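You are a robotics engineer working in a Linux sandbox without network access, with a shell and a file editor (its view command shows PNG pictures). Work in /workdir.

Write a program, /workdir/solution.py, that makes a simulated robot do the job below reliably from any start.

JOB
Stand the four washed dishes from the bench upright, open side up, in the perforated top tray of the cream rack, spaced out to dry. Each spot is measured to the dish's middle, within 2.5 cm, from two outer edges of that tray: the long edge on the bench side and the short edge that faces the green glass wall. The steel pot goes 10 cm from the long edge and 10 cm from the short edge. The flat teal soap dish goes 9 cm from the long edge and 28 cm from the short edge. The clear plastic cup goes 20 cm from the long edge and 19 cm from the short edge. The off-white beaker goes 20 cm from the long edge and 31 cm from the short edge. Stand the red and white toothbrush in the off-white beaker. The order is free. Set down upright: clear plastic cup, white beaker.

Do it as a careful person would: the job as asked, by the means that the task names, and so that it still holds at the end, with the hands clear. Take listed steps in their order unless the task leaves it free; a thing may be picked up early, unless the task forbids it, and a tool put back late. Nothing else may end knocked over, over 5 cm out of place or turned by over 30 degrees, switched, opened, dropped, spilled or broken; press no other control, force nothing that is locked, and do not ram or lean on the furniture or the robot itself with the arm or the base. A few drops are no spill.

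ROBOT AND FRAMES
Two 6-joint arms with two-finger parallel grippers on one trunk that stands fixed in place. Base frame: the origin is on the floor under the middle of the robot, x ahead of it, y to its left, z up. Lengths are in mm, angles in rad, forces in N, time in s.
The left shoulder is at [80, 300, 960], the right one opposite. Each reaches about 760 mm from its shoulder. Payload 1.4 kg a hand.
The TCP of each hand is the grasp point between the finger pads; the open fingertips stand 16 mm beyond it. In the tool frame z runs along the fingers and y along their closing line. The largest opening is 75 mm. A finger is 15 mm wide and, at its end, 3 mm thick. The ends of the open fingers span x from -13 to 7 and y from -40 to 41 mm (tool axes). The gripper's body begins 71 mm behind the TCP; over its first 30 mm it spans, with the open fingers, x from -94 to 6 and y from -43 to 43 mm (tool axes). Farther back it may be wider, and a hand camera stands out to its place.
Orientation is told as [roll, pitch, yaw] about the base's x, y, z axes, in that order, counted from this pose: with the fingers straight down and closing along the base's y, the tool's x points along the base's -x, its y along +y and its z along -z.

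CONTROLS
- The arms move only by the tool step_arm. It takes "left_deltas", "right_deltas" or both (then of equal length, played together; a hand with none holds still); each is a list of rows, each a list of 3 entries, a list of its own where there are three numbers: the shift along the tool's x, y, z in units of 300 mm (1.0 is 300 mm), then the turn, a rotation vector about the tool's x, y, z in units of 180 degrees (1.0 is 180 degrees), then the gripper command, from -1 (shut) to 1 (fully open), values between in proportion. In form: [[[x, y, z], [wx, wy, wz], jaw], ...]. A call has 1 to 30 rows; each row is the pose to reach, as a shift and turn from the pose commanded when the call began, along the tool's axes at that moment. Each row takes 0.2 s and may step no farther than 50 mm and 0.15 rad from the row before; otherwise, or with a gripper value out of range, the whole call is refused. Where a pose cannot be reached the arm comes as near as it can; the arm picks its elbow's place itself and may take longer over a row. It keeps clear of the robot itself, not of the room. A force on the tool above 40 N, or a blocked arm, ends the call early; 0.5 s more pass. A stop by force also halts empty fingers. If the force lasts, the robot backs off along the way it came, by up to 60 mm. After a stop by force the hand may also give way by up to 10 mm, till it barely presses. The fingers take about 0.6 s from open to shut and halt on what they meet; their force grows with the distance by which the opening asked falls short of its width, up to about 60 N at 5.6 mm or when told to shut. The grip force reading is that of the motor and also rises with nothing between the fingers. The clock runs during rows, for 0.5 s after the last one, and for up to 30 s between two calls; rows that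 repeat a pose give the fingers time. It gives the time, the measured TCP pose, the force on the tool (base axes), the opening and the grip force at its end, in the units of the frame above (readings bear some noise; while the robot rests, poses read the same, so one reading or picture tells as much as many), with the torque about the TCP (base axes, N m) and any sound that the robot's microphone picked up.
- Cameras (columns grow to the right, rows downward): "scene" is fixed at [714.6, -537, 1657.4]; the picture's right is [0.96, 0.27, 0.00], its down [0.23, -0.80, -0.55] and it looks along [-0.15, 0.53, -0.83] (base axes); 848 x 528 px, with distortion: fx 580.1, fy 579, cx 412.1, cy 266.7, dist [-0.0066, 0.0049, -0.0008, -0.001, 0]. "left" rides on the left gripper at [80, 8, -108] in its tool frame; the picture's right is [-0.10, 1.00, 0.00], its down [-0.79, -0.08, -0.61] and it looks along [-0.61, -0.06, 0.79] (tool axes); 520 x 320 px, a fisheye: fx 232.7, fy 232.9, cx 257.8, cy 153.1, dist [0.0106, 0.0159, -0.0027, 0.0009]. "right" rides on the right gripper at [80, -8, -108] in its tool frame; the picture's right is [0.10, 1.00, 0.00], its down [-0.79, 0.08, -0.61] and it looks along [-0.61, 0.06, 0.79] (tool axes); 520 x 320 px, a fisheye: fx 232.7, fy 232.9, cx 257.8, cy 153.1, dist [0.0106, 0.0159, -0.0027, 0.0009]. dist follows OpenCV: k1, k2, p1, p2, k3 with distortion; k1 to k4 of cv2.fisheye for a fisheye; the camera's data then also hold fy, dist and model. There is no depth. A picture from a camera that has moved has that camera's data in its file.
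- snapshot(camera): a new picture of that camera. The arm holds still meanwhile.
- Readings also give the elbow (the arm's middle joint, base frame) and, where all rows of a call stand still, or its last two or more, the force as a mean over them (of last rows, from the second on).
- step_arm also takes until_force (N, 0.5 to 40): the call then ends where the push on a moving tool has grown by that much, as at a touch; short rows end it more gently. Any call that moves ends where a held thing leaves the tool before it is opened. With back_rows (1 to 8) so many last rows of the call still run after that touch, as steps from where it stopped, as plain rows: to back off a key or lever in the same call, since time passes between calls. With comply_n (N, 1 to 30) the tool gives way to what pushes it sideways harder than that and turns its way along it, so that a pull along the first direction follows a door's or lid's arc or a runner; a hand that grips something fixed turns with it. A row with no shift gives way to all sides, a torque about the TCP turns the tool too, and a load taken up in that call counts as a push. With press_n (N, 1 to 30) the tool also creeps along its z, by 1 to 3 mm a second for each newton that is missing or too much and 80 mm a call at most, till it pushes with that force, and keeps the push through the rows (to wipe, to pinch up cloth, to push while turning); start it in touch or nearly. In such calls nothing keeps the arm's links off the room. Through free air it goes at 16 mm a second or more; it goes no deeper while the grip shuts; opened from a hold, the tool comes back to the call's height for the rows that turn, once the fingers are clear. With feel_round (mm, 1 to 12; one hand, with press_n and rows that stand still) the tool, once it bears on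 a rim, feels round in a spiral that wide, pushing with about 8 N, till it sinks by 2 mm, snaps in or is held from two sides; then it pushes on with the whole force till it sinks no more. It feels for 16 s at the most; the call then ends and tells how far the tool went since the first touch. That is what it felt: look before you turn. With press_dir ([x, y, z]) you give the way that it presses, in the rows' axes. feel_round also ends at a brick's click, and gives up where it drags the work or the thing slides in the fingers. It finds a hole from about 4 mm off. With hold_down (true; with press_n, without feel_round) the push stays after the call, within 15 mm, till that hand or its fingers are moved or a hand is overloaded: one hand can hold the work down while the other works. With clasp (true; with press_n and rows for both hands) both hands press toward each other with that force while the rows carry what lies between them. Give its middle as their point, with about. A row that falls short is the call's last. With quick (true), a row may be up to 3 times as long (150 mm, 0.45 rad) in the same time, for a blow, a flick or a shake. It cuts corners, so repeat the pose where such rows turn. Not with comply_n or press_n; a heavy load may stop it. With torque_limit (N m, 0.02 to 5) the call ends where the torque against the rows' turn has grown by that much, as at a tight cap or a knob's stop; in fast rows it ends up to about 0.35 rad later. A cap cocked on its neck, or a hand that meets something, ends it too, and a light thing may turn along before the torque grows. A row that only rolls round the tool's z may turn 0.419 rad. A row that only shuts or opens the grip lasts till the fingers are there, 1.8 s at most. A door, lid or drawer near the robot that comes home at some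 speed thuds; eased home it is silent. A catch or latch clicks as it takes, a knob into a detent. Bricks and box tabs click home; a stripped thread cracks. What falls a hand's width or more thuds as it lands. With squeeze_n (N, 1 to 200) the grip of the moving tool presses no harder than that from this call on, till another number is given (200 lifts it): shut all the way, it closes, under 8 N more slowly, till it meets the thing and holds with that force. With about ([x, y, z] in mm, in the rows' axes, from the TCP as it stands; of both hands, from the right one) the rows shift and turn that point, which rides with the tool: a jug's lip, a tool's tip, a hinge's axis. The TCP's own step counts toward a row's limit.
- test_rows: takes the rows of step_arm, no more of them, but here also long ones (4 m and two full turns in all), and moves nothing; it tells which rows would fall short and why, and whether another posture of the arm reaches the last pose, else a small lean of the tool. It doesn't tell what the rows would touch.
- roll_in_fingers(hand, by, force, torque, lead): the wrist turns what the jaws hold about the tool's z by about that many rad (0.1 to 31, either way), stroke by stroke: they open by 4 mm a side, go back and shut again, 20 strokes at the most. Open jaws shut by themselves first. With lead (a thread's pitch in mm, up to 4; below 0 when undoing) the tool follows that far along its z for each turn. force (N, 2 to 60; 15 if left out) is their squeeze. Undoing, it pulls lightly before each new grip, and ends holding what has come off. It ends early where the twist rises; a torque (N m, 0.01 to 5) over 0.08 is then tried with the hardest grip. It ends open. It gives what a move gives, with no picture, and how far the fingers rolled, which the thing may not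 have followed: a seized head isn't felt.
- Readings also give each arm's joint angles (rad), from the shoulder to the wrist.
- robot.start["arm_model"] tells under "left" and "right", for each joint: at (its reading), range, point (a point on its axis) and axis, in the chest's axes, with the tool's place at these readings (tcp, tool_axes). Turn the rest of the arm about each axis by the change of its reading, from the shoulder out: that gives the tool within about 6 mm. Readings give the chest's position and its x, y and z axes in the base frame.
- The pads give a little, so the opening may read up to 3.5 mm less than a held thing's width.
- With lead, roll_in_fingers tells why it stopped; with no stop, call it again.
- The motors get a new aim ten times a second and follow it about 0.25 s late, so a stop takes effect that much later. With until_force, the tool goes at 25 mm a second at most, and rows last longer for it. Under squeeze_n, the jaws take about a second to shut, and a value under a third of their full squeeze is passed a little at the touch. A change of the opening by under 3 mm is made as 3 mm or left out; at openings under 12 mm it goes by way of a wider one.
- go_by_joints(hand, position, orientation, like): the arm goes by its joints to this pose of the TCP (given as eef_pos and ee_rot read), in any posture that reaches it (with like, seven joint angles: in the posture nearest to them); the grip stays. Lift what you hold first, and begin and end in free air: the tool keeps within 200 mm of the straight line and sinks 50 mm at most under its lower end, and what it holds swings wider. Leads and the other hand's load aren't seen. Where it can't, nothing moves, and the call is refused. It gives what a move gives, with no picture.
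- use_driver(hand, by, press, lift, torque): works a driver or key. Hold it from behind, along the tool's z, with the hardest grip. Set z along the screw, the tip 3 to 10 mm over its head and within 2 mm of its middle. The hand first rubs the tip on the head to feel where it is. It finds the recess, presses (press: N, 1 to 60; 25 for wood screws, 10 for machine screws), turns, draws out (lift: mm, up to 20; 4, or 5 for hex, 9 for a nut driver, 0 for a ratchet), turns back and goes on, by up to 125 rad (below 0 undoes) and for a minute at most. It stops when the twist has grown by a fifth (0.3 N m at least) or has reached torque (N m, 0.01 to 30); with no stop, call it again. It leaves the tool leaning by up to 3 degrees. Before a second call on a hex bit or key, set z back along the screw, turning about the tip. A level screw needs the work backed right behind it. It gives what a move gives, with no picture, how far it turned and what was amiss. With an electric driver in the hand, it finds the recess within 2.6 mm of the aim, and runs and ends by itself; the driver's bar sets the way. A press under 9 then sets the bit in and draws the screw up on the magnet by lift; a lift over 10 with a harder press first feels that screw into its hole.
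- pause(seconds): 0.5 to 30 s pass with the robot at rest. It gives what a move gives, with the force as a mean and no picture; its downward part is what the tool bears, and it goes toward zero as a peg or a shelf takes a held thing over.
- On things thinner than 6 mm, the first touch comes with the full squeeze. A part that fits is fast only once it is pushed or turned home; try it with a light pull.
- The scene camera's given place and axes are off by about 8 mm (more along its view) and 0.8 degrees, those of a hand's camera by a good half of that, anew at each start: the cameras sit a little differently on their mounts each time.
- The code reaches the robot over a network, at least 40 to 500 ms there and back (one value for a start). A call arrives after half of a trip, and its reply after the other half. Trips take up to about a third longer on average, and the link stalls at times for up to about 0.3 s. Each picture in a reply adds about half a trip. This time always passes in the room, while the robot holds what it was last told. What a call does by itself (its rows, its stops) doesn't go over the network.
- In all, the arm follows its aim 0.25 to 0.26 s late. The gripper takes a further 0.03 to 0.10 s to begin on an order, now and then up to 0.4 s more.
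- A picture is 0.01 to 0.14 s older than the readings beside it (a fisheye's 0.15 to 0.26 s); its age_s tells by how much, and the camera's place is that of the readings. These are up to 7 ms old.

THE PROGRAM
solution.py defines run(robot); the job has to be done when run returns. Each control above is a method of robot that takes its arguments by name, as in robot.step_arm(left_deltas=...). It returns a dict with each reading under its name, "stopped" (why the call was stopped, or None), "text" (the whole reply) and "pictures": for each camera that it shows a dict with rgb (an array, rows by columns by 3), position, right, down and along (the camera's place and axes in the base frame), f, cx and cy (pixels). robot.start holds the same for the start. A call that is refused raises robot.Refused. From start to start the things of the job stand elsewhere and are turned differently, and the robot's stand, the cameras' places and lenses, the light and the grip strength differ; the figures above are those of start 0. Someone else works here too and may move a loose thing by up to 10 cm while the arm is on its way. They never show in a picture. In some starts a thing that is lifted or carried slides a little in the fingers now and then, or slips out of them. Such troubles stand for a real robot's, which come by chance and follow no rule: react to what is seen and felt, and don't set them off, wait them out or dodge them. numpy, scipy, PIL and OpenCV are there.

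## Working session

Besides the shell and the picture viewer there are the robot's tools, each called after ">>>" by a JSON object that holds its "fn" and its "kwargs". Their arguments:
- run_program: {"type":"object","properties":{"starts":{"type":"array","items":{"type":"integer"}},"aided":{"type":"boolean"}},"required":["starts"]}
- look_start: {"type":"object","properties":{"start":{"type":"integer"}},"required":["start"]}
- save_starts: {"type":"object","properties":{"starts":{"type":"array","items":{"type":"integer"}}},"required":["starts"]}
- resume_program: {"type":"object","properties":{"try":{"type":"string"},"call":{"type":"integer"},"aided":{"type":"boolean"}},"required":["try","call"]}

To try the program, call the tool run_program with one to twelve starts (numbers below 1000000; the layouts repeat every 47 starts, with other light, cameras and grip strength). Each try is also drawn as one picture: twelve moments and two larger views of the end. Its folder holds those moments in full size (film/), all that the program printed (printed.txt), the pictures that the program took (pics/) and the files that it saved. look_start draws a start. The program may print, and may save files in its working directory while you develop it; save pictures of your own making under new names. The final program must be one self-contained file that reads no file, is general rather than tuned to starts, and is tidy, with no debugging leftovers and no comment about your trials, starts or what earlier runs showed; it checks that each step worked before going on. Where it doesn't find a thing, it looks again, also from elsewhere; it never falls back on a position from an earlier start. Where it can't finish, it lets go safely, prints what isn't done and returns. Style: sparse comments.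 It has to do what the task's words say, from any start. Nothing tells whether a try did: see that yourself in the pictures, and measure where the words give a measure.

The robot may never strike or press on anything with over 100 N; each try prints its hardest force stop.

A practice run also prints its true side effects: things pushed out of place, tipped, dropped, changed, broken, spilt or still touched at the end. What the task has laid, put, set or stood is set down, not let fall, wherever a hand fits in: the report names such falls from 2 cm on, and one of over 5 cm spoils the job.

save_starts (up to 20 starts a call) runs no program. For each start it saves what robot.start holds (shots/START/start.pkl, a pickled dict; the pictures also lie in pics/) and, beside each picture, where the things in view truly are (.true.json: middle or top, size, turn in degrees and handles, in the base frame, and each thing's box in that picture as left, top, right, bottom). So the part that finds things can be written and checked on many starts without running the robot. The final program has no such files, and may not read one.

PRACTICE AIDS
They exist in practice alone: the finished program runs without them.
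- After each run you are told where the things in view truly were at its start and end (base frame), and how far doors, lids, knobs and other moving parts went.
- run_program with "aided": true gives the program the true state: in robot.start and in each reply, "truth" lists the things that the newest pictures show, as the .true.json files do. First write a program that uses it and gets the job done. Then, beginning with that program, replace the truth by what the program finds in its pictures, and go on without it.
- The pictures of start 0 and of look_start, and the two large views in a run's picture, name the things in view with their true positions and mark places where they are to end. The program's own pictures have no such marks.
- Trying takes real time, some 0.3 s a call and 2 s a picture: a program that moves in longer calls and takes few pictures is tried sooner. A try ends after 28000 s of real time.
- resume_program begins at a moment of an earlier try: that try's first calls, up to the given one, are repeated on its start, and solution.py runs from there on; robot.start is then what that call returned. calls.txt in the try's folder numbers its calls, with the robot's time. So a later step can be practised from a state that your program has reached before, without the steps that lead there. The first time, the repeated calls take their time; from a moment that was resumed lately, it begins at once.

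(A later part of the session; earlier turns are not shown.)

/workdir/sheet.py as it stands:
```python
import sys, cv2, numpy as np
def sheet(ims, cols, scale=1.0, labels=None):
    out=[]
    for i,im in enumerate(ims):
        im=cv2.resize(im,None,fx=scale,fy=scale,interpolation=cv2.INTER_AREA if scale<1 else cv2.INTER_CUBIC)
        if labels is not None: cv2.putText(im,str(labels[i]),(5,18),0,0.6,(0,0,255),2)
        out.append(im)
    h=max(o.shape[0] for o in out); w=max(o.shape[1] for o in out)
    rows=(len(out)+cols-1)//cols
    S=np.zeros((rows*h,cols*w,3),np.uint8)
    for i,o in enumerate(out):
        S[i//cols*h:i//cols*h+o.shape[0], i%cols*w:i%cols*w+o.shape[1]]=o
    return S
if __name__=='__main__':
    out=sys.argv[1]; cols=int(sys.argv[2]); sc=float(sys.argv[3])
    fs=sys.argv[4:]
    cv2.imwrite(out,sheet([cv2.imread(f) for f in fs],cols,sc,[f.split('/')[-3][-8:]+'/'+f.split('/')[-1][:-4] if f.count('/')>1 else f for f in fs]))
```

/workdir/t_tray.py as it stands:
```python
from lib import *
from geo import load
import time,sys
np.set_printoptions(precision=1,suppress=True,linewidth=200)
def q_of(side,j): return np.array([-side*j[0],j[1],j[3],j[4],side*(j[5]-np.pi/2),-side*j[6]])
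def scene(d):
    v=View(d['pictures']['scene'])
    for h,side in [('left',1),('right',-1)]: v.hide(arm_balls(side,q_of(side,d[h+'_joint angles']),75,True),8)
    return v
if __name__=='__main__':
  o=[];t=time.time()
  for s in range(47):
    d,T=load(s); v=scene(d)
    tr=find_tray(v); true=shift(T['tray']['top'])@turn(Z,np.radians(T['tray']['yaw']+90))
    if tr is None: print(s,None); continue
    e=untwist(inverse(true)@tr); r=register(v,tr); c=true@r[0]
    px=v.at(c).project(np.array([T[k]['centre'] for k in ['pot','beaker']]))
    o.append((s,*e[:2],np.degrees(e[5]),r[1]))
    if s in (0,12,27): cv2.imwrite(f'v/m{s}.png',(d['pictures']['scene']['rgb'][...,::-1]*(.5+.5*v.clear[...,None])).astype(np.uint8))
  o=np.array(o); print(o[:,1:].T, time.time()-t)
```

```bash
cd /workdir && cat src/e_arm.py src/f_room.py
```

```text
# ---------------------------------------------------------------- moving an arm

class Setback(Exception):
    """A step did not work out; the job goes on from a fresh look."""


class Moved(Setback):
    """A thing is no longer where it was."""


HOME = np.array([0, 0.466, 1.628, 1.045, 0, 0])
EMPTY = 0.5
PADS = np.array([[-5.0, -40, -12], [-5, 40, -12]])
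FRICTION = np.radians([0.14, 0.2, 0.25, 0.22, 0.2, 0.2])
FRICTION_PER_TORQUE = np.radians([0, 0.05, 0.03, 0.05, 0, 0])


def gravity_torques(side, q):
    frames = link_frames(side, q)
    out = np.stack([np.cos(q[..., 0]), np.sin(q[..., 0]), 0 * q[..., 0]], -1)
    shoulder, elbow, end, _, hand = ((origin(frame) * out).sum(-1) / 100
                                     for frame in frames[:-1] + (frames[-1] @ shift(-40, 0, -110),))
    return np.stack([0 * hand, 1.2 * elbow + 0.9 * end + hand - 3.1 * shoulder, 0.9 * end + hand - 1.9 * elbow,
                     hand - end, 0 * hand, 0 * hand], -1)


def joint_errors(side, q, errors):
    """Six offsets, and three joints that flex under gravity."""
    return errors[:6] + np.r_[0, errors[6:9], 0, 0] * gravity_torques(side, q)


def readings(side, q, errors):
    """What the joints read at these true angles.

    The readings leave out the shift that the errors give the tool at home, as far as 0.1 rad of any joint can do that.
    """
    at_home = origin(forward(side, HOME + joint_errors(side, HOME, errors)) - forward(side, HOME)) + errors[15:]
    tool = forward(side, q)
    amends = solve_joints(side, shift(at_home) @ tool) - solve_joints(side, tool)
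    return q - joint_errors(side, q, errors) + amends * 0.1 / np.maximum(abs(amends).max(-1, keepdims=True), 0.1)


class Arm:
    """One arm, moved in true joint angles. Its commands lead the aim by the joints' friction and by their sag."""

    def __init__(self, robot, name, side):
        self.robot, self.name, self.side = robot, name, side
        self.reading = robot.start
        self.errors = self.usual_errors = np.r_[[0] * 6, 0.0004, 0.00115, 0.00115, [0] * 6, 2.9, -1.8 * side, 0]
        view = View(robot.start["pictures"][name])
        self.given_mount = inverse(self.read_pose()) @ view.pose
        fingers = fit([view.at(self.given_mount)], Fingers(), np.eye(4), (3, 3, 6, 0.006, 0.006, 0.006),
                      pivot=self.given_mount, firmness=0.08).pose
        self.pads_in_view = apply(inverse(self.given_mount) @ fingers, PADS)
        self.opening, self.load, self.rose = OPEN, None, False
        self.lead, self.sag = np.zeros(6), np.zeros(6)
        self.command = self.read_aim = solve_joints(side, self.read_pose())

    def read_pose(self):
        pose = shift(self.reading[self.name + "_eef_pos"])
        pose[:3, :3] = Rotation.from_euler("xyz", self.reading[self.name + "_ee_rot"]).as_matrix()
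        return pose @ FINGERS_DOWN

    def true_joints(self, read):
        true = read
        for _ in range(6):
            true = true + read - self.read_joints(true)
        return true

    def read_joints(self, true):
        return readings(self.side, true, self.errors)

    @property
    def aim(self):
        return self.true_joints(self.read_aim)

    @property
    def joints(self):
        return self.true_joints(solve_joints(self.side, self.read_pose()))

    @property
    def tool(self):
        return forward(self.side, self.joints)

    @property
    def miss(self):
        return origin(self.tool) - origin(forward(self.side, self.aim))

    @property
    def mount(self):
        return self.given_mount @ twist(self.errors[9:15])

    @property
    def gap(self):
        return self.reading[self.name + "_finger_gap"]

    def margin(self, q):
        """The angle left to the nearest joint limit."""
        read = self.read_joints(q)
        return np.minimum(np.minimum(read - JOINT_LOW, JOINT_HIGH - read).min(-1), (q - JOINT_LOW)[..., 2])

    def friction(self):
        return FRICTION + FRICTION_PER_TORQUE * abs(gravity_torques(self.side, self.read_aim))

    def joint_miss(self):
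        """The turn of the joints that makes up for the miss, damped for when the arm is nearly straight."""
        back, weights = inverse(self.tool), np.repeat([1, 200], 3)
        slopes = untwist(back @ forward(self.side, self.joints + 1e-3 * np.eye(6))) * weights / 1e-3
        wanted = untwist(back @ forward(self.side, self.aim)) * weights
        return np.linalg.solve(slopes @ slopes.T + 45 ** 2 * np.eye(6), slopes @ wanted)

    def look(self):
        view = View(self.robot.snapshot(camera=self.name)["pictures"][self.name])
        view.joints = solve_joints(self.side, view.pose @ inverse(self.given_mount))
        view.tool = forward(self.side, self.true_joints(view.joints))
        view.pose = view.tool @ self.mount
        return view.hide(placed(view.tool, hand_balls(self.side, self.gap, camera=False)), 0.5)

    def send(self, commands, openings, **options):
        for first in range(0, len(commands), 30):
            part = commands[first:first + 30]
            steps = untwist(inverse(forward(self.side, self.command)) @ forward(self.side, part))
            rows = [[(step[:3] / 300).tolist(), (step[3:] / np.pi).tolist(), float(2 * opening / OPEN - 1)]
                    for step, opening in zip(steps, openings[first:])]
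            try:
                self.reading = self.robot.step_arm(**{self.name + "_deltas": rows}, **options)
            except self.robot.Refused as refusal:
                self.stay()
                raise Setback(f"a move of the {self.name} arm was refused: {refusal}")
            self.command = part[-1]
            expected = forward(self.side, self.command - self.lead - self.sag)
            trouble = self.reading["stopped"]
            if trouble or norm(origin(self.read_pose()) - origin(expected)) > 40:
                trouble = f"the {self.name} arm was stopped: {trouble or 'it fell short'}"
                self.stay()
                self.command = self.read_aim
            if self.load and self.gap < EMPTY:
                trouble, self.load = f"the {self.load[0].name} has slipped out of the fingers", None
            if trouble:
                raise Setback(trouble)

    def stay(self):
        """Take the place where the tool has got to as the aim."""
        self.read_aim = solve_joints(self.side, self.read_pose())

    def follow(self, path, pace=36.0, correct=True):
        """Go through these joint angles by at most pace mm a row, making up for the last miss unless in touch."""
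        if correct:
            if self.miss[Z] > 13 and not self.rose:
                self.stay()
                raise Setback(f"the {self.name} arm is held up by something")
            error = self.joint_miss()
            lead = np.clip(self.lead + error, -self.friction(), self.friction())
            self.lead, self.sag = lead, np.clip(self.sag + self.lead + error - lead, -0.06, 0.06)
        commands = [self.command]
        for aim in np.clip(self.read_joints(np.array(path)), JOINT_LOW - 0.04, JOINT_HIGH + 0.04):
            change, self.read_aim = aim - self.read_aim, aim
            self.lead = np.clip(self.lead + 2 * change, -self.friction(), self.friction())
            commands.append(np.clip(aim + self.lead + self.sag, JOINT_LOW - 0.06, JOINT_HIGH + 0.06))
        poses = forward(self.side, np.array(commands))
        steps = untwist(inverse(poses[:-1]) @ poses[1:])
        self.rose = poses[-1, Z, 3] - poses[-2, Z, 3] > 0.6 * norm(steps[-1, :3]) + 2
        effort = np.r_[0, np.cumsum(np.maximum(norm(steps[:, :3]), 280 * norm(steps[:, 3:])) / pace + 1e-6)]
        marks = np.linspace(0, effort[-1], int(effort[-1]) + 2)[1:]
        self.send(np.stack([np.interp(marks, effort, column) for column in np.transpose(commands)], -1),
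                  np.full(len(marks), self.opening))

    def settle(self, tolerance=2.0):
        for _ in range(3):
            if norm(self.miss) > tolerance:
                self.follow([self.aim], 5)

    def glide(self, tool, pace=12.0, correct=True):
        """Move the tool to this pose on a straight line."""
        start = forward(self.side, self.aim)
        path = solve_joints(self.side, start @ twist(np.linspace(0, 1, 9)[1:, None] * untwist(inverse(start) @ tool)))
        if self.margin(path).min() < -0.2 or norm(origin(forward(self.side, path[-1])) - origin(tool)) > 8:
            raise Setback(f"the {self.name} arm cannot reach that far")
        self.follow(path, pace, correct)

    def touch_down(self, tool, beyond):
        """Come down to this pose, and up to so much lower, until the tool is held up."""
        self.glide(shift(0, 0, 7) @ tool, 8)
        touched_early = 8 < self.miss[Z] < 22
        if not touched_early:
            self.settle()
            for depth in np.arange(0, beyond + 0.1, 3.5):
                self.glide(shift(0, 0, -depth) @ tool, 4, correct=False)
                if self.miss[Z] > 3.5:
                    break
        self.stay()
        self.follow([self.aim], correct=False)

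    def grip(self, opening, rows=1, **options):
        self.opening = opening
        self.send(np.tile(self.command, (rows, 1)), np.linspace(min(self.gap, OPEN), opening, rows + 1)[1:], **options)


# ---------------------------------------------------------------- keeping clear

def box_distance(points, low, high):
    outside = np.maximum(low - points, points - high)
    return norm(np.maximum(outside, 0)) + np.minimum(outside.max(-1), 0)


def clearance(balls, tray, things, sink=0.0):
    """The least room round each set of balls. Sink lowers bench and tray for fingertips and for what they hold."""
    room = np.full(balls.shape[:-1], 60.0)
    highest = max([900] + [pose[Z, 3] + 2 * thing.size for thing, pose in things.items()])
    near = balls[..., Z] - balls[..., 3] < highest + 60
    points, radius = balls[near][:, :3], balls[near][:, 3]
    local = apply(inverse(tray), points) + [0, 0, TRAY_Z]
    across, height = abs(local[:, :2]), local[:, Z]
    edge = (across - TRAY_HALF).max(1)
    fence = np.minimum(abs(edge) - 5, norm(across - (TRAY_HALF - 16)) - 15)
    floors = np.minimum(np.hypot(np.maximum(BENCH_EDGE - local[:, X], 0), np.maximum(height - BENCH_Z, 0))
                        + np.minimum(height - BENCH_Z, 0), np.maximum(edge, height - TRAY_Z))
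    above = height - RIM_Z
    rim = np.hypot(np.maximum(fence, 0), np.maximum(above, 0)) + np.minimum(np.maximum(fence, above), 0)
    trunk = box_distance(points, [-60, -425, 0], [178, 425, 872])
    distances = [floors + sink * (radius < 10), rim, trunk]
    distances += [thing.distance(apply(inverse(pose), points)) for thing, pose in things.items()]
    room[near] = np.min(distances, 0) - radius
    return room.min(-1)


def route(arm, goal, tray, things):
    """A path in joint space that keeps clear. The load stays low and level, with room to slide in the fingers."""
    load, share = arm.load, np.linspace(0, 1, 25)
    margin = 22 if load and load[0].size < OPEN / 2 else 30
    line = arm.aim + share[:, None] * (goal - arm.aim)
    arcs = np.sin(np.pi * share[:, None] * [1, 2, 3])
    scale = np.array([0.5, 0.7, 0.8, 1.2, 1, 1]) / np.array([[1], [2], [3]])

    def room(q):
        balls = arm_balls(arm.side, q, max(arm.gap, arm.opening))
        if load:
            carried = shift(0, 0, -15) @ forward(arm.side, q) @ load[1]
            balls = np.concatenate([balls, placed(carried, load[0].balls)], -2)
        return clearance(balls, tray, things)

    ends = room(line[[0, -1]])
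    wanted = np.minimum(margin, np.minimum(ends[0] + 120 * share, ends[1] + 120 * (1 - share)))
    limit = min(0, arm.margin(line[[0, -1]]).min())

    def cost(bends):
        q = line + arcs @ (bends * scale)
        total = (np.maximum(wanted - room(q), 0) ** 2).sum(1) / 40 + 30 * (bends ** 2).sum((1, 2))
        if load:
            carried = forward(arm.side, q) @ load[1]
            total += carried[..., Z, 3].mean(1) / 10 + 30 * (1 - carried[..., Z, Z]).mean(1) * (load[0] is not BRUSH)
        return total + 500 * np.maximum(limit - arm.margin(q), 0).sum(1)

    random = np.random.default_rng(0)
    best = np.zeros((1, 3, 6))
    if load or (room(line) < wanted - 1e-6).any():
        for step in range(14):
            a, b, c = best[random.integers(len(best), size=(3, 50))]
            guesses = np.vstack([best, a + 0.5 * (b - c) + 0.2 * 0.78 ** step * random.normal(size=a.shape)])
            best = guesses[np.argsort(cost(guesses))[:6]]
    path = line + arcs @ (best[0] * scale)
    if (room(path) < np.minimum(wanted - 12, 6)).any() or arm.margin(path).min() < limit - 0.03:
        raise Setback(f"there is no clear way for the {arm.name} arm")
    return path[1:]
```

```bash
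cd /workdir && cat src/g_grasps.py; cat logs.py resume.py res_cfg.py t_prop.py
```

```text
# ---------------------------------------------------------------- choosing a grasp

BACK_OFF, LIFT, HOVER = 55.0, 32.0, 46.0

# Ways to take a thing. In its frame: the tool on arrival, and once the shutting fingers have lined the thing up.
# A grasp that is not firm only serves to bring the thing to where a firm one can take it; one of no width drags it.
Grasps = collections.namedtuple("Grasps", "arrival shut opening width cost firm", defaults=[True])
Plan = collections.namedtuple("Plan", "thing arm arrival held opening width firm")


def leaning(tilt, depth):
    """The tool leaning toward -x, with the lowest corner of its fingertips this far below the origin."""
    height = TIP * np.cos(tilt) + 7 * abs(np.sin(tilt)) - depth
    return shift(-8 * np.sin(tilt), 0, height) @ turn(Y, -tilt) @ FINGERS_DOWN


def brush_grasps(opening, firm):
    places = [-78, -70, -40, -28, -15, 10] if firm else [-70, -40, -15, 10, 30, 50, 70]
    along, tilt, askew, flip = grid(places, np.radians(np.arange(-50, 51, 2.5 if firm else 10)),
                                    np.radians(np.arange(-30, 31, 10)), [0, np.pi]).T
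    at = shift(along, 0, 0) @ turn(Z, flip)
    cost = 12 * askew ** 2 + abs(along + 30 * firm) / 20 + 3 * (along < -60) + 2 * (along < -70) + (34 - opening) / 3
    return Grasps(at @ turn(Z, askew) @ leaning(tilt, 0), at @ leaning(tilt, 0), opening, 6, cost, firm)


def neck_grasps():
    """From any side, on the part of the toothbrush that stands out of the beaker."""
    spin, tilt, flip = np.radians(grid(np.arange(0, 360, 15), np.arange(0, 51, 10), [0, 180])).T
    poses = shift(-27, 0, BRUSH.axis_z) @ turn(X, spin) @ turn(Z, flip) @ leaning(tilt, 9)
    return Grasps(poses, poses, 34, 6, tilt ** 2)


def brush_hooks():
    """The shut fingertips on the toothbrush's neck, to pull it by its head. They lean sideways to reach far."""
    yaw, lean, rise, side = np.radians(grid(np.arange(-40, 41, 10), [30, 38, 46, 54], [0, 9, 18], [-90, 90])).T
    first, last = (shift(-52, 0, BRUSH.height + 4) @ turn(Z, yaw) @ turn(Y, -angle) @ turn(Z, side) @ leaning(0, 0)
                   for angle in (lean, lean - rise))
    return Grasps(first, last, 0, 0, 7 + 6 * yaw ** 2 + lean, False)


def outside_grasps(tub, shortfalls, firm, steepest=75):
    yaw, tilt, depth, short = grid(np.radians(np.arange(0, 360, 10)), np.radians(np.arange(-steepest, steepest + 1, 5)),
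                                   [31, 22, 13], shortfalls).T
    poses = backed_off(shift(0, 0, tub.height - depth) @ turn(Z, yaw) @ turn(Y, -tilt) @ FINGERS_DOWN, short)
    return Grasps(poses, poses, OPEN, 2 * tub.radius(tub.height - 10),
                  tilt ** 2 + (31 - depth) ** 2 / 110 + short ** 2 / 30, firm)


def rim_grasps(tub):
    index, tilt, askew, flip = grid(np.arange(36), np.radians(np.arange(-60, 61, 10)),
                                    np.radians(np.arange(0, 51, 10) if tub.height < tub.size else [0]), [0, np.pi]).T
    depth = min(tub.height - 6, 0.42 * tub.size)
    points, outward = (part[index.astype(int)] for part in
                       tub.ring(36, tub.radius(tub.height - depth / 2) - tub.lip / 2, tub.height - depth / 2))
    wall = shift(points) @ turn(Z, np.arctan2(outward[:, Y], outward[:, X]) - np.pi / 2) @ turn(X, -tub.flare)
    hand = turn(Z, flip) @ leaning(tilt, depth / 2)
    risk = 4 * (askew > 0.5)
    if not tub.is_round:
        risk = 5 * risk + 8 * (abs(tilt) > 0.8) + 60 * abs(outward[:, X] * outward[:, Y])
    lever = norm(points[:, :2]) / 40 + abs(np.cross(points, outward)[:, Z]) / 10
    return Grasps(wall @ turn(X, -askew) @ hand, wall @ hand, 20 + depth, tub.lip,
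                  1.5 * tilt ** 2 + 10 * askew + risk + lever + 3 * (tub.size < OPEN / 2))


def rim_hooks(tub):
    """The open fingers astride the near wall, to pull a vessel that is too far off to be gripped squarely."""
    ways = rim_grasps(tub)
    fingers, inward = ways.arrival[:, :2, Z], -origin(ways.arrival)[:, :2]
    square = (fingers * inward).sum(1) > 0.75 * norm(fingers) * norm(inward)
    return Grasps(ways.arrival[square], ways.arrival[square], ways.opening, 0, 0.2 * ways.cost[square] + 1, False)


def dish_hooks(tub):
    """The shut fingertips just inside a flat dish, leaning sideways to reach far, to pull it by its near wall."""
    index, inset, lean, spin = grid(np.arange(36), [20, 27], np.radians([45, 51, 57, 62]),
                                    np.radians([-110, -90, -70, 70, 90, 110])).T
    wall = tub.ring(36, tub.top, tub.height)[0][index.astype(int)]
    poses = (shift(wall) @ turn(Z, np.arctan2(-wall[:, Y], -wall[:, X])) @ shift(inset, 0, 0)
             @ turn(Y, -lean) @ turn(Z, spin) @ leaning(0, 0))
    return Grasps(poses, poses, 0, 0, 3 * lean ** 2 + (27 - inset) / 7, False)


def grasps(thing, pose):
    if in_beaker(thing, pose):
        return [neck_grasps()]
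    if thing is BRUSH:
        ways = [brush_grasps(opening, firm) for firm in (True, False) for opening in (34, 20)]
        return ways + [brush_hooks()] if (apply(pose, thing.balls[:, :3])[:, Z] < BENCH_Z + 12).all() else ways
    if thing is POT:
        return [rim_grasps(thing), rim_hooks(thing)]
    if thing is DISH:
        return [rim_grasps(thing), dish_hooks(thing)]
    loose = outside_grasps(thing, [16, 20, 24], False) if upright(pose) else outside_grasps(thing, [1], False, 135)
    return [outside_grasps(thing, [1, 6, 12], True), rim_grasps(thing), loose]


def goal_pose(thing, tray):
    return tray @ shift(TRAY_HALF[X] - thing.spot[0], thing.spot[1] - TRAY_HALF[Y], 0)


def destinations(thing, tray, things):
    """Poses in which the thing may be let go, the poses just before them, and their costs."""
    yaws = np.radians(np.arange(0, 360, 10))
    if thing is not BRUSH:
        poses = goal_pose(thing, tray) @ turn(Z, yaws)
        return poses, shift(0, 0, HOVER) @ poses, 0 * yaws
    yaw, lean, spin = grid(yaws[::3], np.radians([7, 16]), yaws[::2]).T
    poses = brush_in(things[BEAKER], yaw, lean, spin)
    tips = apply(poses, np.array([[87, 0, BRUSH.axis_z]]))[:, 0]
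    return poses, shift(origin(things[BEAKER]) + [0, 0, BEAKER.height + 34] - tips) @ poses, 6 * lean


def stopovers(plan, pose, tool, tray):
    """Destinations for a thing that is to be taken anew: nearer to the hand, or laid so that it is easy to take."""
    thing = plan.thing
    if thing is BRUSH and plan.width:
        x, y, yaw = grid([275, 300], np.arange(-60, 181, 60), np.radians(np.arange(0, 360, 30))).T
        poses, costs = tray @ shift(x, y, BENCH_Z - TRAY_Z) @ turn(Z, yaw), 16 - 4 * np.cos(yaw) + abs(y) / 100
    elif upright(pose):
        way, shares = tool[:3, Z] * [-1, -1, 0], np.array([1, 0.77, 0.54, 0.31])
        way *= (105 if thing in (POT, DISH) else 65) / (norm(way) + 0.01)
        poses, costs = shift(np.outer(shares, way)) @ pose, 17 - 13 * shares
    else:
        x, y, yaw = grid([245, 270, 295], np.arange(-150, 301, 30), np.radians([-130, -110, 110, 130])).T
        lying = turn(Z, -np.arctan2(pose[Y, Z], pose[X, Z])) @ shift(-apply(pose, thing.anchor[None])[0]) @ pose
        poses = tray @ shift(x, y, 0) @ turn(Z, yaw) @ lying
        poses[:, Z, 3] = BENCH_Z + thing.foot
        costs = 8 + norm(origin(poses) - origin(pose)) / 60
    on_bench = origin(inverse(tray) @ poses)[:, X] > BENCH_EDGE + (60 if thing in (POT, DISH) else 35)
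    return poses, shift(0, 0, LIFT) @ poses, np.where(on_bench | over_tray(pose, tray), costs, np.inf)


def hand_cost(arm, tools, gap, tray, things, extra=None):
    """For each row of tool poses: a cost that grows as joints near their limits and the hand nears things."""
    q = solve_joints(arm.side, tools)
    margin = arm.margin(q).min(1)
    cost = np.where(margin > 0.02, np.maximum(0.25 - margin, 0) * 12, np.inf)
    for part in np.array_split(np.flatnonzero(margin > 0.02), 1 + len(q) // 400):
        room = clearance(arm_balls(arm.side, q[part], gap), tray, things, sink=30).min(1, initial=60)
        if extra:
            room = np.minimum(room, extra(part))
        cost[part] += np.where(room > 3, np.maximum(22 - room, 0) ** 2 / 40, np.inf)
    return cost


def backed_off(tool, distance):
    return tool @ shift(0, 0, -np.asarray(distance, float))


def retreat(thing):
    """How far the hand backs off after letting go: the toothbrush needs room to settle in the beaker."""
    return 2 * BACK_OFF if thing is BRUSH else BACK_OFF


def pick_costs(arm, thing, pose, arrival, opening, tray, others):
    tools = backed_off((pose @ arrival)[:, None], [0, 15, 35, BACK_OFF])

    def round_thing(part):
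        balls = placed(inverse(pose) @ tools[part], hand_balls(arm.side, opening))
        return 3 * (thing.distance(balls[..., :3], hollow=True) - balls[..., 3]).min((1, 2))

    return hand_cost(arm, tools, opening, tray, others, round_thing)


def best_place(plan, held, tray, things):
    """The cheapest destination for a thing that sits in the hand like this: its cost and its two poses."""
    thing, grip = plan.thing, inverse(held)
    others = beside = bystanders(things, thing)
    ends, overs, costs = (destinations(thing, tray, others) if plan.firm
                          else stopovers(plan, things[thing], things[thing] @ grip, tray))
    final = ends @ grip
    tools = np.stack([final, overs @ grip, backed_off(final, 25), backed_off(final, retreat(thing))], 1)
    if thing is BRUSH and plan.firm:
        costs = costs + 2.5 + 9 * (ends[:, :2, X] * final[:, :2, Z]).sum(1)
        beside = {other: pose for other, pose in others.items() if other is not BEAKER}

    def round_load(part):
        return 10 + clearance(placed(ends[part], thing.balls), tray, beside, sink=40)

    costs = costs + hand_cost(plan.arm, tools, plan.opening, tray, others, round_load)
    return costs.min(), ends[costs.argmin()], overs[costs.argmin()]


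def stands(brush):
    return brush is not None and brush[Z, X] < -0.7


def in_beaker(thing, pose):
    return thing is BRUSH and stands(pose)


def lifting(thing, pose):
    """The shift that takes a thing clear of what it rests on or stands in."""
    return shift(62 * ([0, 0, 1] - pose[:3, X])) if in_beaker(thing, pose) else shift(0, 0, LIFT)


def bystanders(things, thing):
    """What stays where it is while this thing is carried."""
    riders = (BEAKER, BRUSH) if thing is BEAKER and stands(things.get(BRUSH)) else (thing,)
    return {other: pose for other, pose in things.items() if other not in riders}


def choose_grasp(arms, thing, tray, things, failed):
    """The cheapest plan for taking the thing to its place, or None. Grasps like the failed ones cost more."""
    others = {other: pose for other, pose in things.items() if other is not thing}
    best, bound = None, np.inf
    for ways, arm in itertools.product(grasps(thing, things[thing]), arms):
        costs = ways.cost + pick_costs(arm, thing, things[thing], ways.arrival, ways.opening, tray, others)
        for plan in failed:
            if plan.thing is thing and plan.arm is arm:
                costs = costs + 4 * (norm(untwist(plan.held @ ways.shut) / np.repeat([12, 0.3], 3)) < 1)
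        for i in np.argsort(costs)[:60]:
            if costs[i] >= bound:
                break
            plan = Plan(thing, arm, ways.arrival[i], inverse(ways.shut[i]), ways.opening, ways.width, ways.firm)
            cost = costs[i] + best_place(plan, plan.held, tray, things)[0]
            if cost < bound:
                best, bound = plan, cost
    return best


from t_id import *
from t_dims import KEY
import glob,re
def truej(side,q,e):
    if len(e)==15: return q+joint_errors(side,q,e)
    t=q
    for _ in range(6): t=t+q-readings(side,t,e)
    return t
NEW=pickle.load(open('newcal.pkl','rb'))
class Log:
    def __init__(s,run,new=True):
        s.run=run; s.L=L=pickle.load(open(f'runs/{run}/log.pkl','rb')); s.tray=L['tray']; s.calls={n:(k,kw,r) for n,k,kw,r in L['log']}
        m=re.search(r'CAL \d+s \[([^\]]*)\] (\S+)',open(f'runs/{run}/dbg.txt').read())
        if m:
            t=shift(np.array(m[1].split(),float))@turn(Z,np.radians(float(m[2])))
            if norm(origin(t)-origin(s.tray))>.3: s.tray=t
        s.G=np.eye(4)
        if new and run in NEW: t,L['errors']=NEW[run]; s.G=t@inverse(s.tray); s.tray=t; L['scene']=s.G@L['scene']
        s.truths={}; seen={}; s.reads={}; last=L['start']
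        for t in L['start'].get('truth') or []: seen[t['name'].split()[-1]]=t
        for n,k,kw,r in L['log']:
            for t in r.get('truth') or []: seen[t['name'].split()[-1]]=t
            if 'left_eef_pos' in r: last=r
            s.truths[n]=dict(seen); s.reads[n]=last
    def rgb(s,n): k,kw,r=s.calls[n]; return r['pictures'][kw['camera']]['rgb']
    def cam(s,n): return s.calls[n][1].get('camera')
    def view(s,n):
        h=s.cam(n); v=View(s.calls[n][2]['pictures'][h]); r=s.reads[n]
        if h=='scene':
            v.pose=s.L['scene']
            for i,(a,side) in enumerate((('left',1),('right',-1))):
                q=solve_joints(side,pose_of(r,a)); v.hide(arm_balls(side,truej(side,q,s.L['errors'][i]),r[a+'_finger_gap'],True),8)
            return v
        i=int(h=='right'); side=1-2*i; e=s.L['errors'][i]; m=s.L['mounts'][i]
        q=solve_joints(side,v.pose@inverse(m)); v.tool=forward(side,truej(side,q,e)); v.pose=v.tool@m@twist(e[9:15]); v.gap=r[h+'_finger_gap']
        return v.hide(placed(v.tool,hand_balls(side,v.gap,camera=False)),.5)
    def gauge(s,n):
        tr=s.truths[1]['tray']; return s.tray@inverse(shift(tr['top'])@turn(Z,np.radians(tr['yaw']+90)))
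    def centre(s,n,k): return apply(s.gauge(n),np.array([s.truths[n][k]['centre']],float))[0]
    def fits(s): return s.L['fits']
def overlay(v,rgb,items,half=None,sc=2,dim=True):
    im=cv2.resize(rgb[...,::-1],None,fx=sc,fy=sc,interpolation=cv2.INTER_CUBIC); pts=[]
    if dim:
        m=cv2.resize(v.clear,None,fx=sc,fy=sc,interpolation=0); im[cv2.morphologyEx(m,cv2.MORPH_GRADIENT,np.ones((2,2),np.uint8))>0]=(255,128,0)
    for (th,p),c in zip(items,[(0,255,0),(255,0,255),(0,255,255),(0,0,255),(255,255,0)]):
        P=v.project(apply(p,th.outline(origin(inverse(p)@v.pose))[0].reshape(-1,3))); pts.append(P)
        for u in P: cv2.circle(im,tuple(((u+.5)*sc-.5).round().astype(int).tolist()),1,c,-1)
    if half: c=np.clip((pts[0].min(0)+pts[0].max(0))/2,half,np.array(rgb.shape[1::-1])-half); return cv2.getRectSubPix(im,(int(2*half[0]*sc),int(2*half[1]*sc)),tuple((c*sc).tolist()))
    return im
def showfits(specs,cols=3,half=(110,100),sc=2):
    ims=[];lab=[]
    for run,n,*j in specs:
        g=Log(run); f=[f for f in g.fits() if f[0]==n][j[0] if j else 0]; ims.append(overlay(g.view(n),g.rgb(n),[(KEY[f[1]],f[4][0])],half,sc)); lab.append(f'{run[9:]}#{n} q{f[4][1]:.2f}')
    cv2.imwrite('v/a.png',sheet(ims,cols,labels=lab))

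# ================= RESUME (dev only): RES = (run, call) comes from res_cfg.py
def _resumed_init(job, robot):
    L = pickle.load(open(f'/workdir/runs/{RES[0]}/log.pkl', 'rb'))
    now = robot.start; robot.start = L['start']; _plain_init(job, robot)
    log = [e for e in L['log'] if e[0] <= RES[1]]
    job.tray = L['tray']; names = {v: k for k, v in KEYS.items()}
    job.things = {names[k]: p for k, p in L['state'][max(n for n in L['state'] if n <= RES[1])].items()}; job.missing = []
    first = None
    for n, k, kw, r in log:
        if k == 'snapshot' and kw['camera'] == 'scene' and first is None and n > 20:
            first = True; job.scene = View(L['start']['pictures']['scene']).at(L['scene'])
            job.first_scene = job.without_arms(View(r['pictures']['scene']).at(L['scene'])); job.scene = job.first_scene
        if k == 'step_arm':
            for arm, e in zip(job.arms, L['errors']):
                arm.errors = e
                if arm.name + '_deltas' in kw:
                    a, b, jaw = kw[arm.name + '_deltas'][-1]; arm.reading = r; arm.opening = (jaw + 1) * OPEN / 2
                    arm.command = solve_joints(arm.side, arm.read_pose() if r['stopped'] else forward(arm.side, arm.command) @ twist(np.r_[np.array(a) * 300, np.array(b) * np.pi]))
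                    arm.stay(); arm.sag = arm.command - arm.read_aim
    job.calibrate = lambda: None
    if globals().get('HANDLED'): job.failed.append(Plan(BRUSH, job.arms[0], np.eye(4), np.eye(4), 34, 6, True))
_plain_init = Job.__init__
Job.__init__ = _resumed_init

def _drop_work(job):
    if globals().get('DROP') is not None:
        arm = min(job.arms, key=lambda a: a.opening); axis, angle, move = DROP
        t = arm.tool; arm.glide(shift(move) @ shift(origin(t)) @ turn(axis, np.radians(angle)) @ shift(-origin(t)) @ t, 12); arm.grip(OPENING, rows=1)
        job.withdraw(Plan(BRUSH, arm, None, None, OPENING, 6, True))
    _plain_work(job)
_plain_work = Job.work
Job.work = _drop_work
_drop_work0 = Job.work
def _mark_work(job):
    for k, v in KEYS.items():
        if v in globals().get('FALLEN', ()): job.not_set_down.add(k)
    _drop_work0(job)
Job.work = _mark_work
RES = ('047_start5496', 56)
ROUNDS = 1
DROP = (2, 0, (0, 0, 0))
OPENING = 31
FALLEN = ('dish',)
from logs import *
from sheet import sheet
ims=[];lab=[]
for run,lo,hi in eval(sys.argv[1]):
    g=Log(run); snaps=[n for n,(k,kw,r) in g.calls.items() if k=='snapshot']; sc=None
    first=[n for n in snaps if g.cam(n)=='scene'][0]
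    for n in snaps:
        if not lo<=n<=hi: continue
        v=g.view(n)
        if g.cam(n)=='scene': sc=v; sn=n; sc.compare(g.view(first)) if first<lo else None; continue
        if sc is None: continue
        t=time.time(); R=sorted(propped_brush([v,sc],g.tray),key=lambda r:-r[0]); T=g.truths[n]['toothbrush']
        print(run,sn,n,f'{time.time()-t:.1f}s','tilt',T['tilt'],[(round(m,2),(apply(p,np.array([[0,3,5.]]))[0]-g.centre(n,'toothbrush')).round().tolist(),round(np.degrees(np.arcsin(p[2,0])))) for m,p in R])
        if R and len(ims)<8:
            for w,k in ((sc,sn),(v,n)): ims.append(overlay(w,g.rgb(k),[(BRUSH,R[0][1])],(100,80),2)); lab.append(k)
if ims: cv2.imwrite('v/a.png',sheet(ims,4,labels=lab))
```

```bash
cd /workdir && cat t_id.py | head -30; cat dbg.py; cat droptest.py; cat verb.py; tail -30 runs/060_start10222/dbg.txt
```

```text
from t_tray import *
import pickle
from sheet import sheet
np.set_printoptions(precision=2)
def pose_of(d,h):
    p=shift(d[h+'_eef_pos']); p[:3,:3]=Rotation.from_euler('xyz',d[h+'_ee_rot']).as_matrix(); return p@FINGERS_DOWN
def jac(side,q):
    T=forward(side,q); D=forward(side,q+1e-5*np.eye(6))
    return np.c_[(origin(D)-origin(T))/1000,Rotation.from_matrix(D[:,:3,:3]@T[:3,:3].T).as_rotvec()].T/1e-5
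def series(run,h):
    L=pickle.load(open(f'runs/{run}/log.pkl','rb')); side=1 if h=='left' else -1
    cmd=pose_of(L['start'],h); out=[]
    for n,k,kw,r in L['log']:
        if k!='step_arm' or h+'_deltas' not in kw: continue
        rows=np.array([np.r_[np.array(a)*300,np.array(b)*np.pi] for a,b,_ in kw[h+'_deltas']])
        P=cmd@twist(rows); cmd=P[-1]; q=q_of(side,r[h+'_joint angles'])
        out.append(dict(n=n,P=P,c=solve_joints(side,P),q=q,qp=solve_joints(side,pose_of(r,h)),tau=jac(side,q).T@np.r_[r[h+'_wrist_force'],r[h+'_moment']],gap=r[h+'_finger_gap'],t=r['time_s']))
    return side,out
def scat(x,y,c,xr,yr,title,W=230):
    im=np.full((W,W,3),255,np.uint8)
    cv2.line(im,(W//2,0),(W//2,W),(200,200,200)); cv2.line(im,(0,W//2),(W,W//2),(200,200,200))
    for a,b,k in zip(x,y,c): cv2.circle(im,(int(W/2*(1+np.clip(a/xr,-.98,.98))),int(W/2*(1-np.clip(b/yr,-.98,.98)))),2,(int(255*k),0,int(255*(1-k))),-1)
    cv2.putText(im,f'{title} x{xr} y{yr}',(2,12),0,.4,(0,0,0)); cv2.rectangle(im,(0,0),(W-1,W-1),(0,0,0)); return im
if __name__=='__main__':
    ims=[]
    for k,h in enumerate(['left','right']):
        side,S=series(sys.argv[1],h)
        e=np.degrees([s['c'][-1]-s['q'] for s in S]); tau=np.array([s['tau'] for s in S]); el=np.clip(np.array([s['q'][2] for s in S])-.5,0,1)
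        print('qp-q',np.degrees([s['qp']-s['q'] for s in S]).std(0))
        dq=np.degrees(np.diff([S[0]['q']]+[s['q'] for s in S],axis=0))


# ================= DEBUG
import pickle, time, traceback
np.set_printoptions(precision=1, suppress=True, linewidth=200)
LOG = []
SEEN = {}; STATE = {}
class Spy:
    def __init__(s, r): s.r = r; s.start = r.start; s.Refused = r.Refused; s.n = 0; s.pics = 0; s.note(r.start)
    def note(s, out):
        for t in out.get('truth') or []: SEEN[t['name'].split()[-1]] = t
    def __getattr__(s, k):
        def f(**kw):
            out = getattr(s.r, k)(**kw); s.n += 1; s.note(out)
            LOG.append((s.n, k, kw, {a: b for a, b in out.items() if a != 'arm_model'}))
            if k == 'snapshot' and 'JOB' in globals(): STATE[s.n] = {KEYS[t]: p for t, p in JOB.things.items() if t in KEYS}
            if out.get('stopped'): print('STOPPED', out['stopped'])
            extra = [l for l in out['text'].split('\n') if l and not l.startswith(('time_s', 'left', 'right', 'chest'))]
            if extra and k != 'snapshot': say('TEXT', extra[:3])
            return out
        return f
def wrap(owner, name, after):
    get = (lambda: globals()[name]) if owner is None else (lambda: getattr(owner, name))
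    inner = get()
    def f(*a, **k):
        t = time.time(); r = inner(*a, **k); after(r, time.time() - t, *a, **k); return r
    if owner is None: globals()[name] = f
    else: setattr(owner, name, f)
def d6(p): e = untwist(p); return np.r_[e[:3], np.degrees(e[3:])]
def miss(arm): return arm.miss
KEYS = {POT: 'pot', DISH: 'dish', CUP: 'cup', BEAKER: 'beaker', BRUSH: 'toothbrush'}
def versus(thing, pose):
    t = SEEN.get(KEYS[thing]); tr = SEEN.get('tray')
    if not t or not tr: return ''
    true = shift(tr['top']) @ turn(Z, np.radians(tr['yaw'] + 90))
    mid = [0, 3, 5.] if thing is BRUSH else [0, 0, thing.height / 2]
    return f"err {apply(inverse(JOB.tray) @ pose, np.array([mid]))[0] - apply(inverse(true), np.array([t['centre']], float))[0]} tilt {t['tilt']}/{np.degrees(np.arccos(min(1, abs(pose[2, 0 if thing is BRUSH else 2])))):.0f}"
OUT = open('dbg.txt', 'w'); _print = print
def print(*a):
    _print(f'#{SPY.n}', *a); say(*a)
def say(*a): _print(f'#{SPY.n}', *a, file=OUT, flush=True)
VERBOSE = globals().get('VERBOSE', 1)
def _send(r, t, arm, aims, *a, **k):
    if VERBOSE > 1: say('   send', len(aims), 'miss', miss(arm), 'F', arm.reading[arm.name + '_wrist_force'], 'gap', arm.gap)
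wrap(Arm, 'send', _send)
wrap(Arm, 'touch_down', lambda r, t, arm, tool, b: say('down', origin(arm.tool) - origin(tool)))
wrap(Arm, 'grip', lambda r, t, arm, o, *a, **k: say('grip', o, 'gap', arm.gap, 'F', arm.reading[arm.name + '_finger_force'], 'miss', miss(arm)))
def _fit(r, t, views, thing, pose, spread, tint=None, **k):
    if thing in KEYS and views[0].fisheye and tint is None:
        say('fit', len(views), thing.name, f'q {r[1]:.2f} seen {r[2]:.0f} ev {r[3]:.1f}', 'moved', d6(inverse(pose) @ r[0]), versus(thing, r[0]))
        FITS.append((SPY.n - 1, KEYS[thing], [v.pose for v in views], pose, tuple(r), views[0].tool))
FITS = []
wrap(None, 'fit', _fit)
wrap(None, 'choose_grasp', lambda r, t, arms, thing, tray, things, failed: say('PLAN', thing.name, r and (r.arm.name, f'firm {r.firm} open {r.opening} place {best_place(r, r.held, tray, things)[0]:.1f} tilt {np.degrees(np.arccos(-(things[thing] @ r.arrival)[2, 2])):.0f} askew {norm(d6(r.held @ r.arrival)[3:]):.0f}', origin(r.arrival).round().tolist())))
wrap(Job, 'calibrate', lambda r, t, job: say('CAL', f'{t:.0f}s', origin(job.tray), np.degrees(heading(job.tray)).round(1), SEEN.get('tray'), [(np.degrees(a.errors[:6]), a.errors[6:9] * 1000, a.errors[9:12]) for a in job.arms]))
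wrap(Job, 'survey', lambda r, t, job, *a, **k: say('SURVEY', [(KEYS[th], origin(inverse(job.tray) @ p).round().tolist(), versus(th, p)) for th, p in job.things.items() if th in KEYS]))
def _unch(r, t, a, b, pts):
    if r < 0.7: say('unchanged', round(r, 2), origin(inverse(JOB.tray) @ shift(pts.mean(0))).round().tolist())
wrap(None, 'unchanged', _unch)
wrap(Job, 'locate', lambda r, t, job, views, thing, stayed: (r is None or 0 < stayed[0] < .35 or views[0].fisheye or job.surprising(thing, r)) and say('locate', thing.name, 'hand' if views[0].fisheye else '', f'stayed {stayed[0]:.2f}', r is not None and (origin(inverse(job.tray) @ r).round().tolist(), 'upright', upright(r), 'surprise', job.surprising(thing, r))))
wrap(None, 'agreed_merit', lambda r, t, views, thing, pose, tray: say('agreed', thing.name, round(r, 2), origin(inverse(tray) @ pose).round().tolist(), upright(pose)))
def _init(r, t, job, robot):
    global JOB; JOB = job
wrap(Job, '__init__', _init)
_run = run
def run(robot):
    global SPY
    SPY = Spy(robot); t = time.time()
    try:
        _run(SPY)
    except Exception:
        print(traceback.format_exc())
    print(f'time {time.time() - t:.0f} cpu {time.process_time():.0f}')
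    pickle.dump(dict(log=LOG, state=STATE, mounts=[a.given_mount for a in JOB.arms], fits=FITS, tray=JOB.tray, scene=JOB.scene.pose, errors=[a.errors for a in JOB.arms], start=dict(robot.start)), open('log.pkl', 'wb'))

# ================= dev only: force the corner pinch on the dish at the first try
_plain_rim = rim_grasps
def rim_grasps(tub):
    ways = _plain_rim(tub)
    if tub is DISH and not JOB.failed:
        ways = ways._replace(cost=ways.cost + 100 * (norm(origin(ways.shut)[:, :2] - [-39, -46]) > 6))
    return ways
_plain_next = Job.next_plan
Job.next_plan = lambda job: None if job.done(DISH) else _plain_next(job)
VERBOSE = 2
#200    send 3 miss [-0.1  2.3  6.3] F [1.1, 0.1, -1.9] gap 6.7
#202 fit 2 steel pot q 0.39 seen 37 ev 9.5 moved [-11.5  -1.5  -7.3  -0.2   5.7  -1.1] err [-0.1 -4.5  2.3] tilt 3/5
#202 fit 2 steel pot q 0.40 seen 35 ev 9.4 moved [-11.   -1.4  -6.7  -1.5   4.8  -6.2] err [-0.  -4.   2.9] tilt 3/5
#203 STOPPED stopped in row 12 (right hand): the held thing left the tool; the commanded pose is now the measured one
#203 TEXT ['stopped in row 12 (right hand): the held thing left the tool; the commanded pose is now the measured one']
#203 the steel pot has slipped out of the fingers
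#204    send 4 miss [-0.1  0.1  0. ] F [0.0, -0.2, -0.2] gap 49.0
#204 grip 48.56 gap 49.0 F 0.1 miss [-0.1  0.1  0. ]
#205    send 3 miss [4.7 0.5 5.6] F [-3.5, 0.3, -3.7] gap 49.0
#206    send 3 miss [5.9 0.2 9.6] F [4.3, 0.6, 1.6] gap 49.0
#207    send 16 miss [ 0.9 -0.5  2. ] F [0.9, -0.3, -0.3] gap 49.0
#208 locate steel pot  stayed 0.00 False
#209    send 10 miss [-8.2 -0.5  1.5] F [2.5, 0.1, 1.5] gap 49.0
#210 locate steel pot hand stayed 0.00 False
#211    send 10 miss [ 8.2 -2.9  2.1] F [0.1, 1.0, 0.0] gap 49.0
#212    send 10 miss [-0.3 -3.   1. ] F [2.7, 1.0, 1.6] gap 49.0
#213 locate steel pot hand stayed 0.00 False
#214    send 10 miss [-1.3 -0.3 -1.2] F [1.7, -3.1, 0.2] gap 49.0
#215    send 15 miss [ 0.6 -1.6  2.6] F [-11.4, -5.0, -5.3] gap 49.0
#216 locate steel pot hand stayed 0.00 False
#217    send 15 miss [ 2.7 -3.4  2.4] F [0.5, 0.2, 0.5] gap 49.0
#218    send 10 miss [-3.3  3.  -3.2] F [-0.6, -0.1, 0.0] gap 49.0
#219 locate steel pot hand stayed 0.00 False
#220    send 10 miss [ 2.7 -3.5  3. ] F [4.1, -1.2, 3.3] gap 49.0
#221    send 12 miss [ 0.8  3.2 -0.9] F [-10.7, 2.7, -3.0] gap 74.5
#222 locate steel pot hand stayed 0.02 False
#223    send 12 miss [5.2 0.8 1.3] F [5.3, 2.2, 4.5] gap 74.5
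#223 SURVEY [('dish', [46.0, 85.0, 0.0], 'err [-0.3 -3.   0.5] tilt 0/0'), ('beaker', [-62.0, 120.0, 0.0], 'err [ 0.5 -0.2 -0.8] tilt 0/0'), ('pot', [293.0, -214.0, -20.0], 'err [ 109.3 -147.7  -26.6] tilt 30/0'), ('toothbrush', [-58.0, 111.0, 88.0], 'err [6.3 9.8 3.7] tilt 28/20'), ('cup', [-65.0, -0.0, 0.0], 'err [ 1.2 -1.1  0.2] tilt 0/0')]
#223 Not done: steel pot
#223 time 491 cpu 66
```

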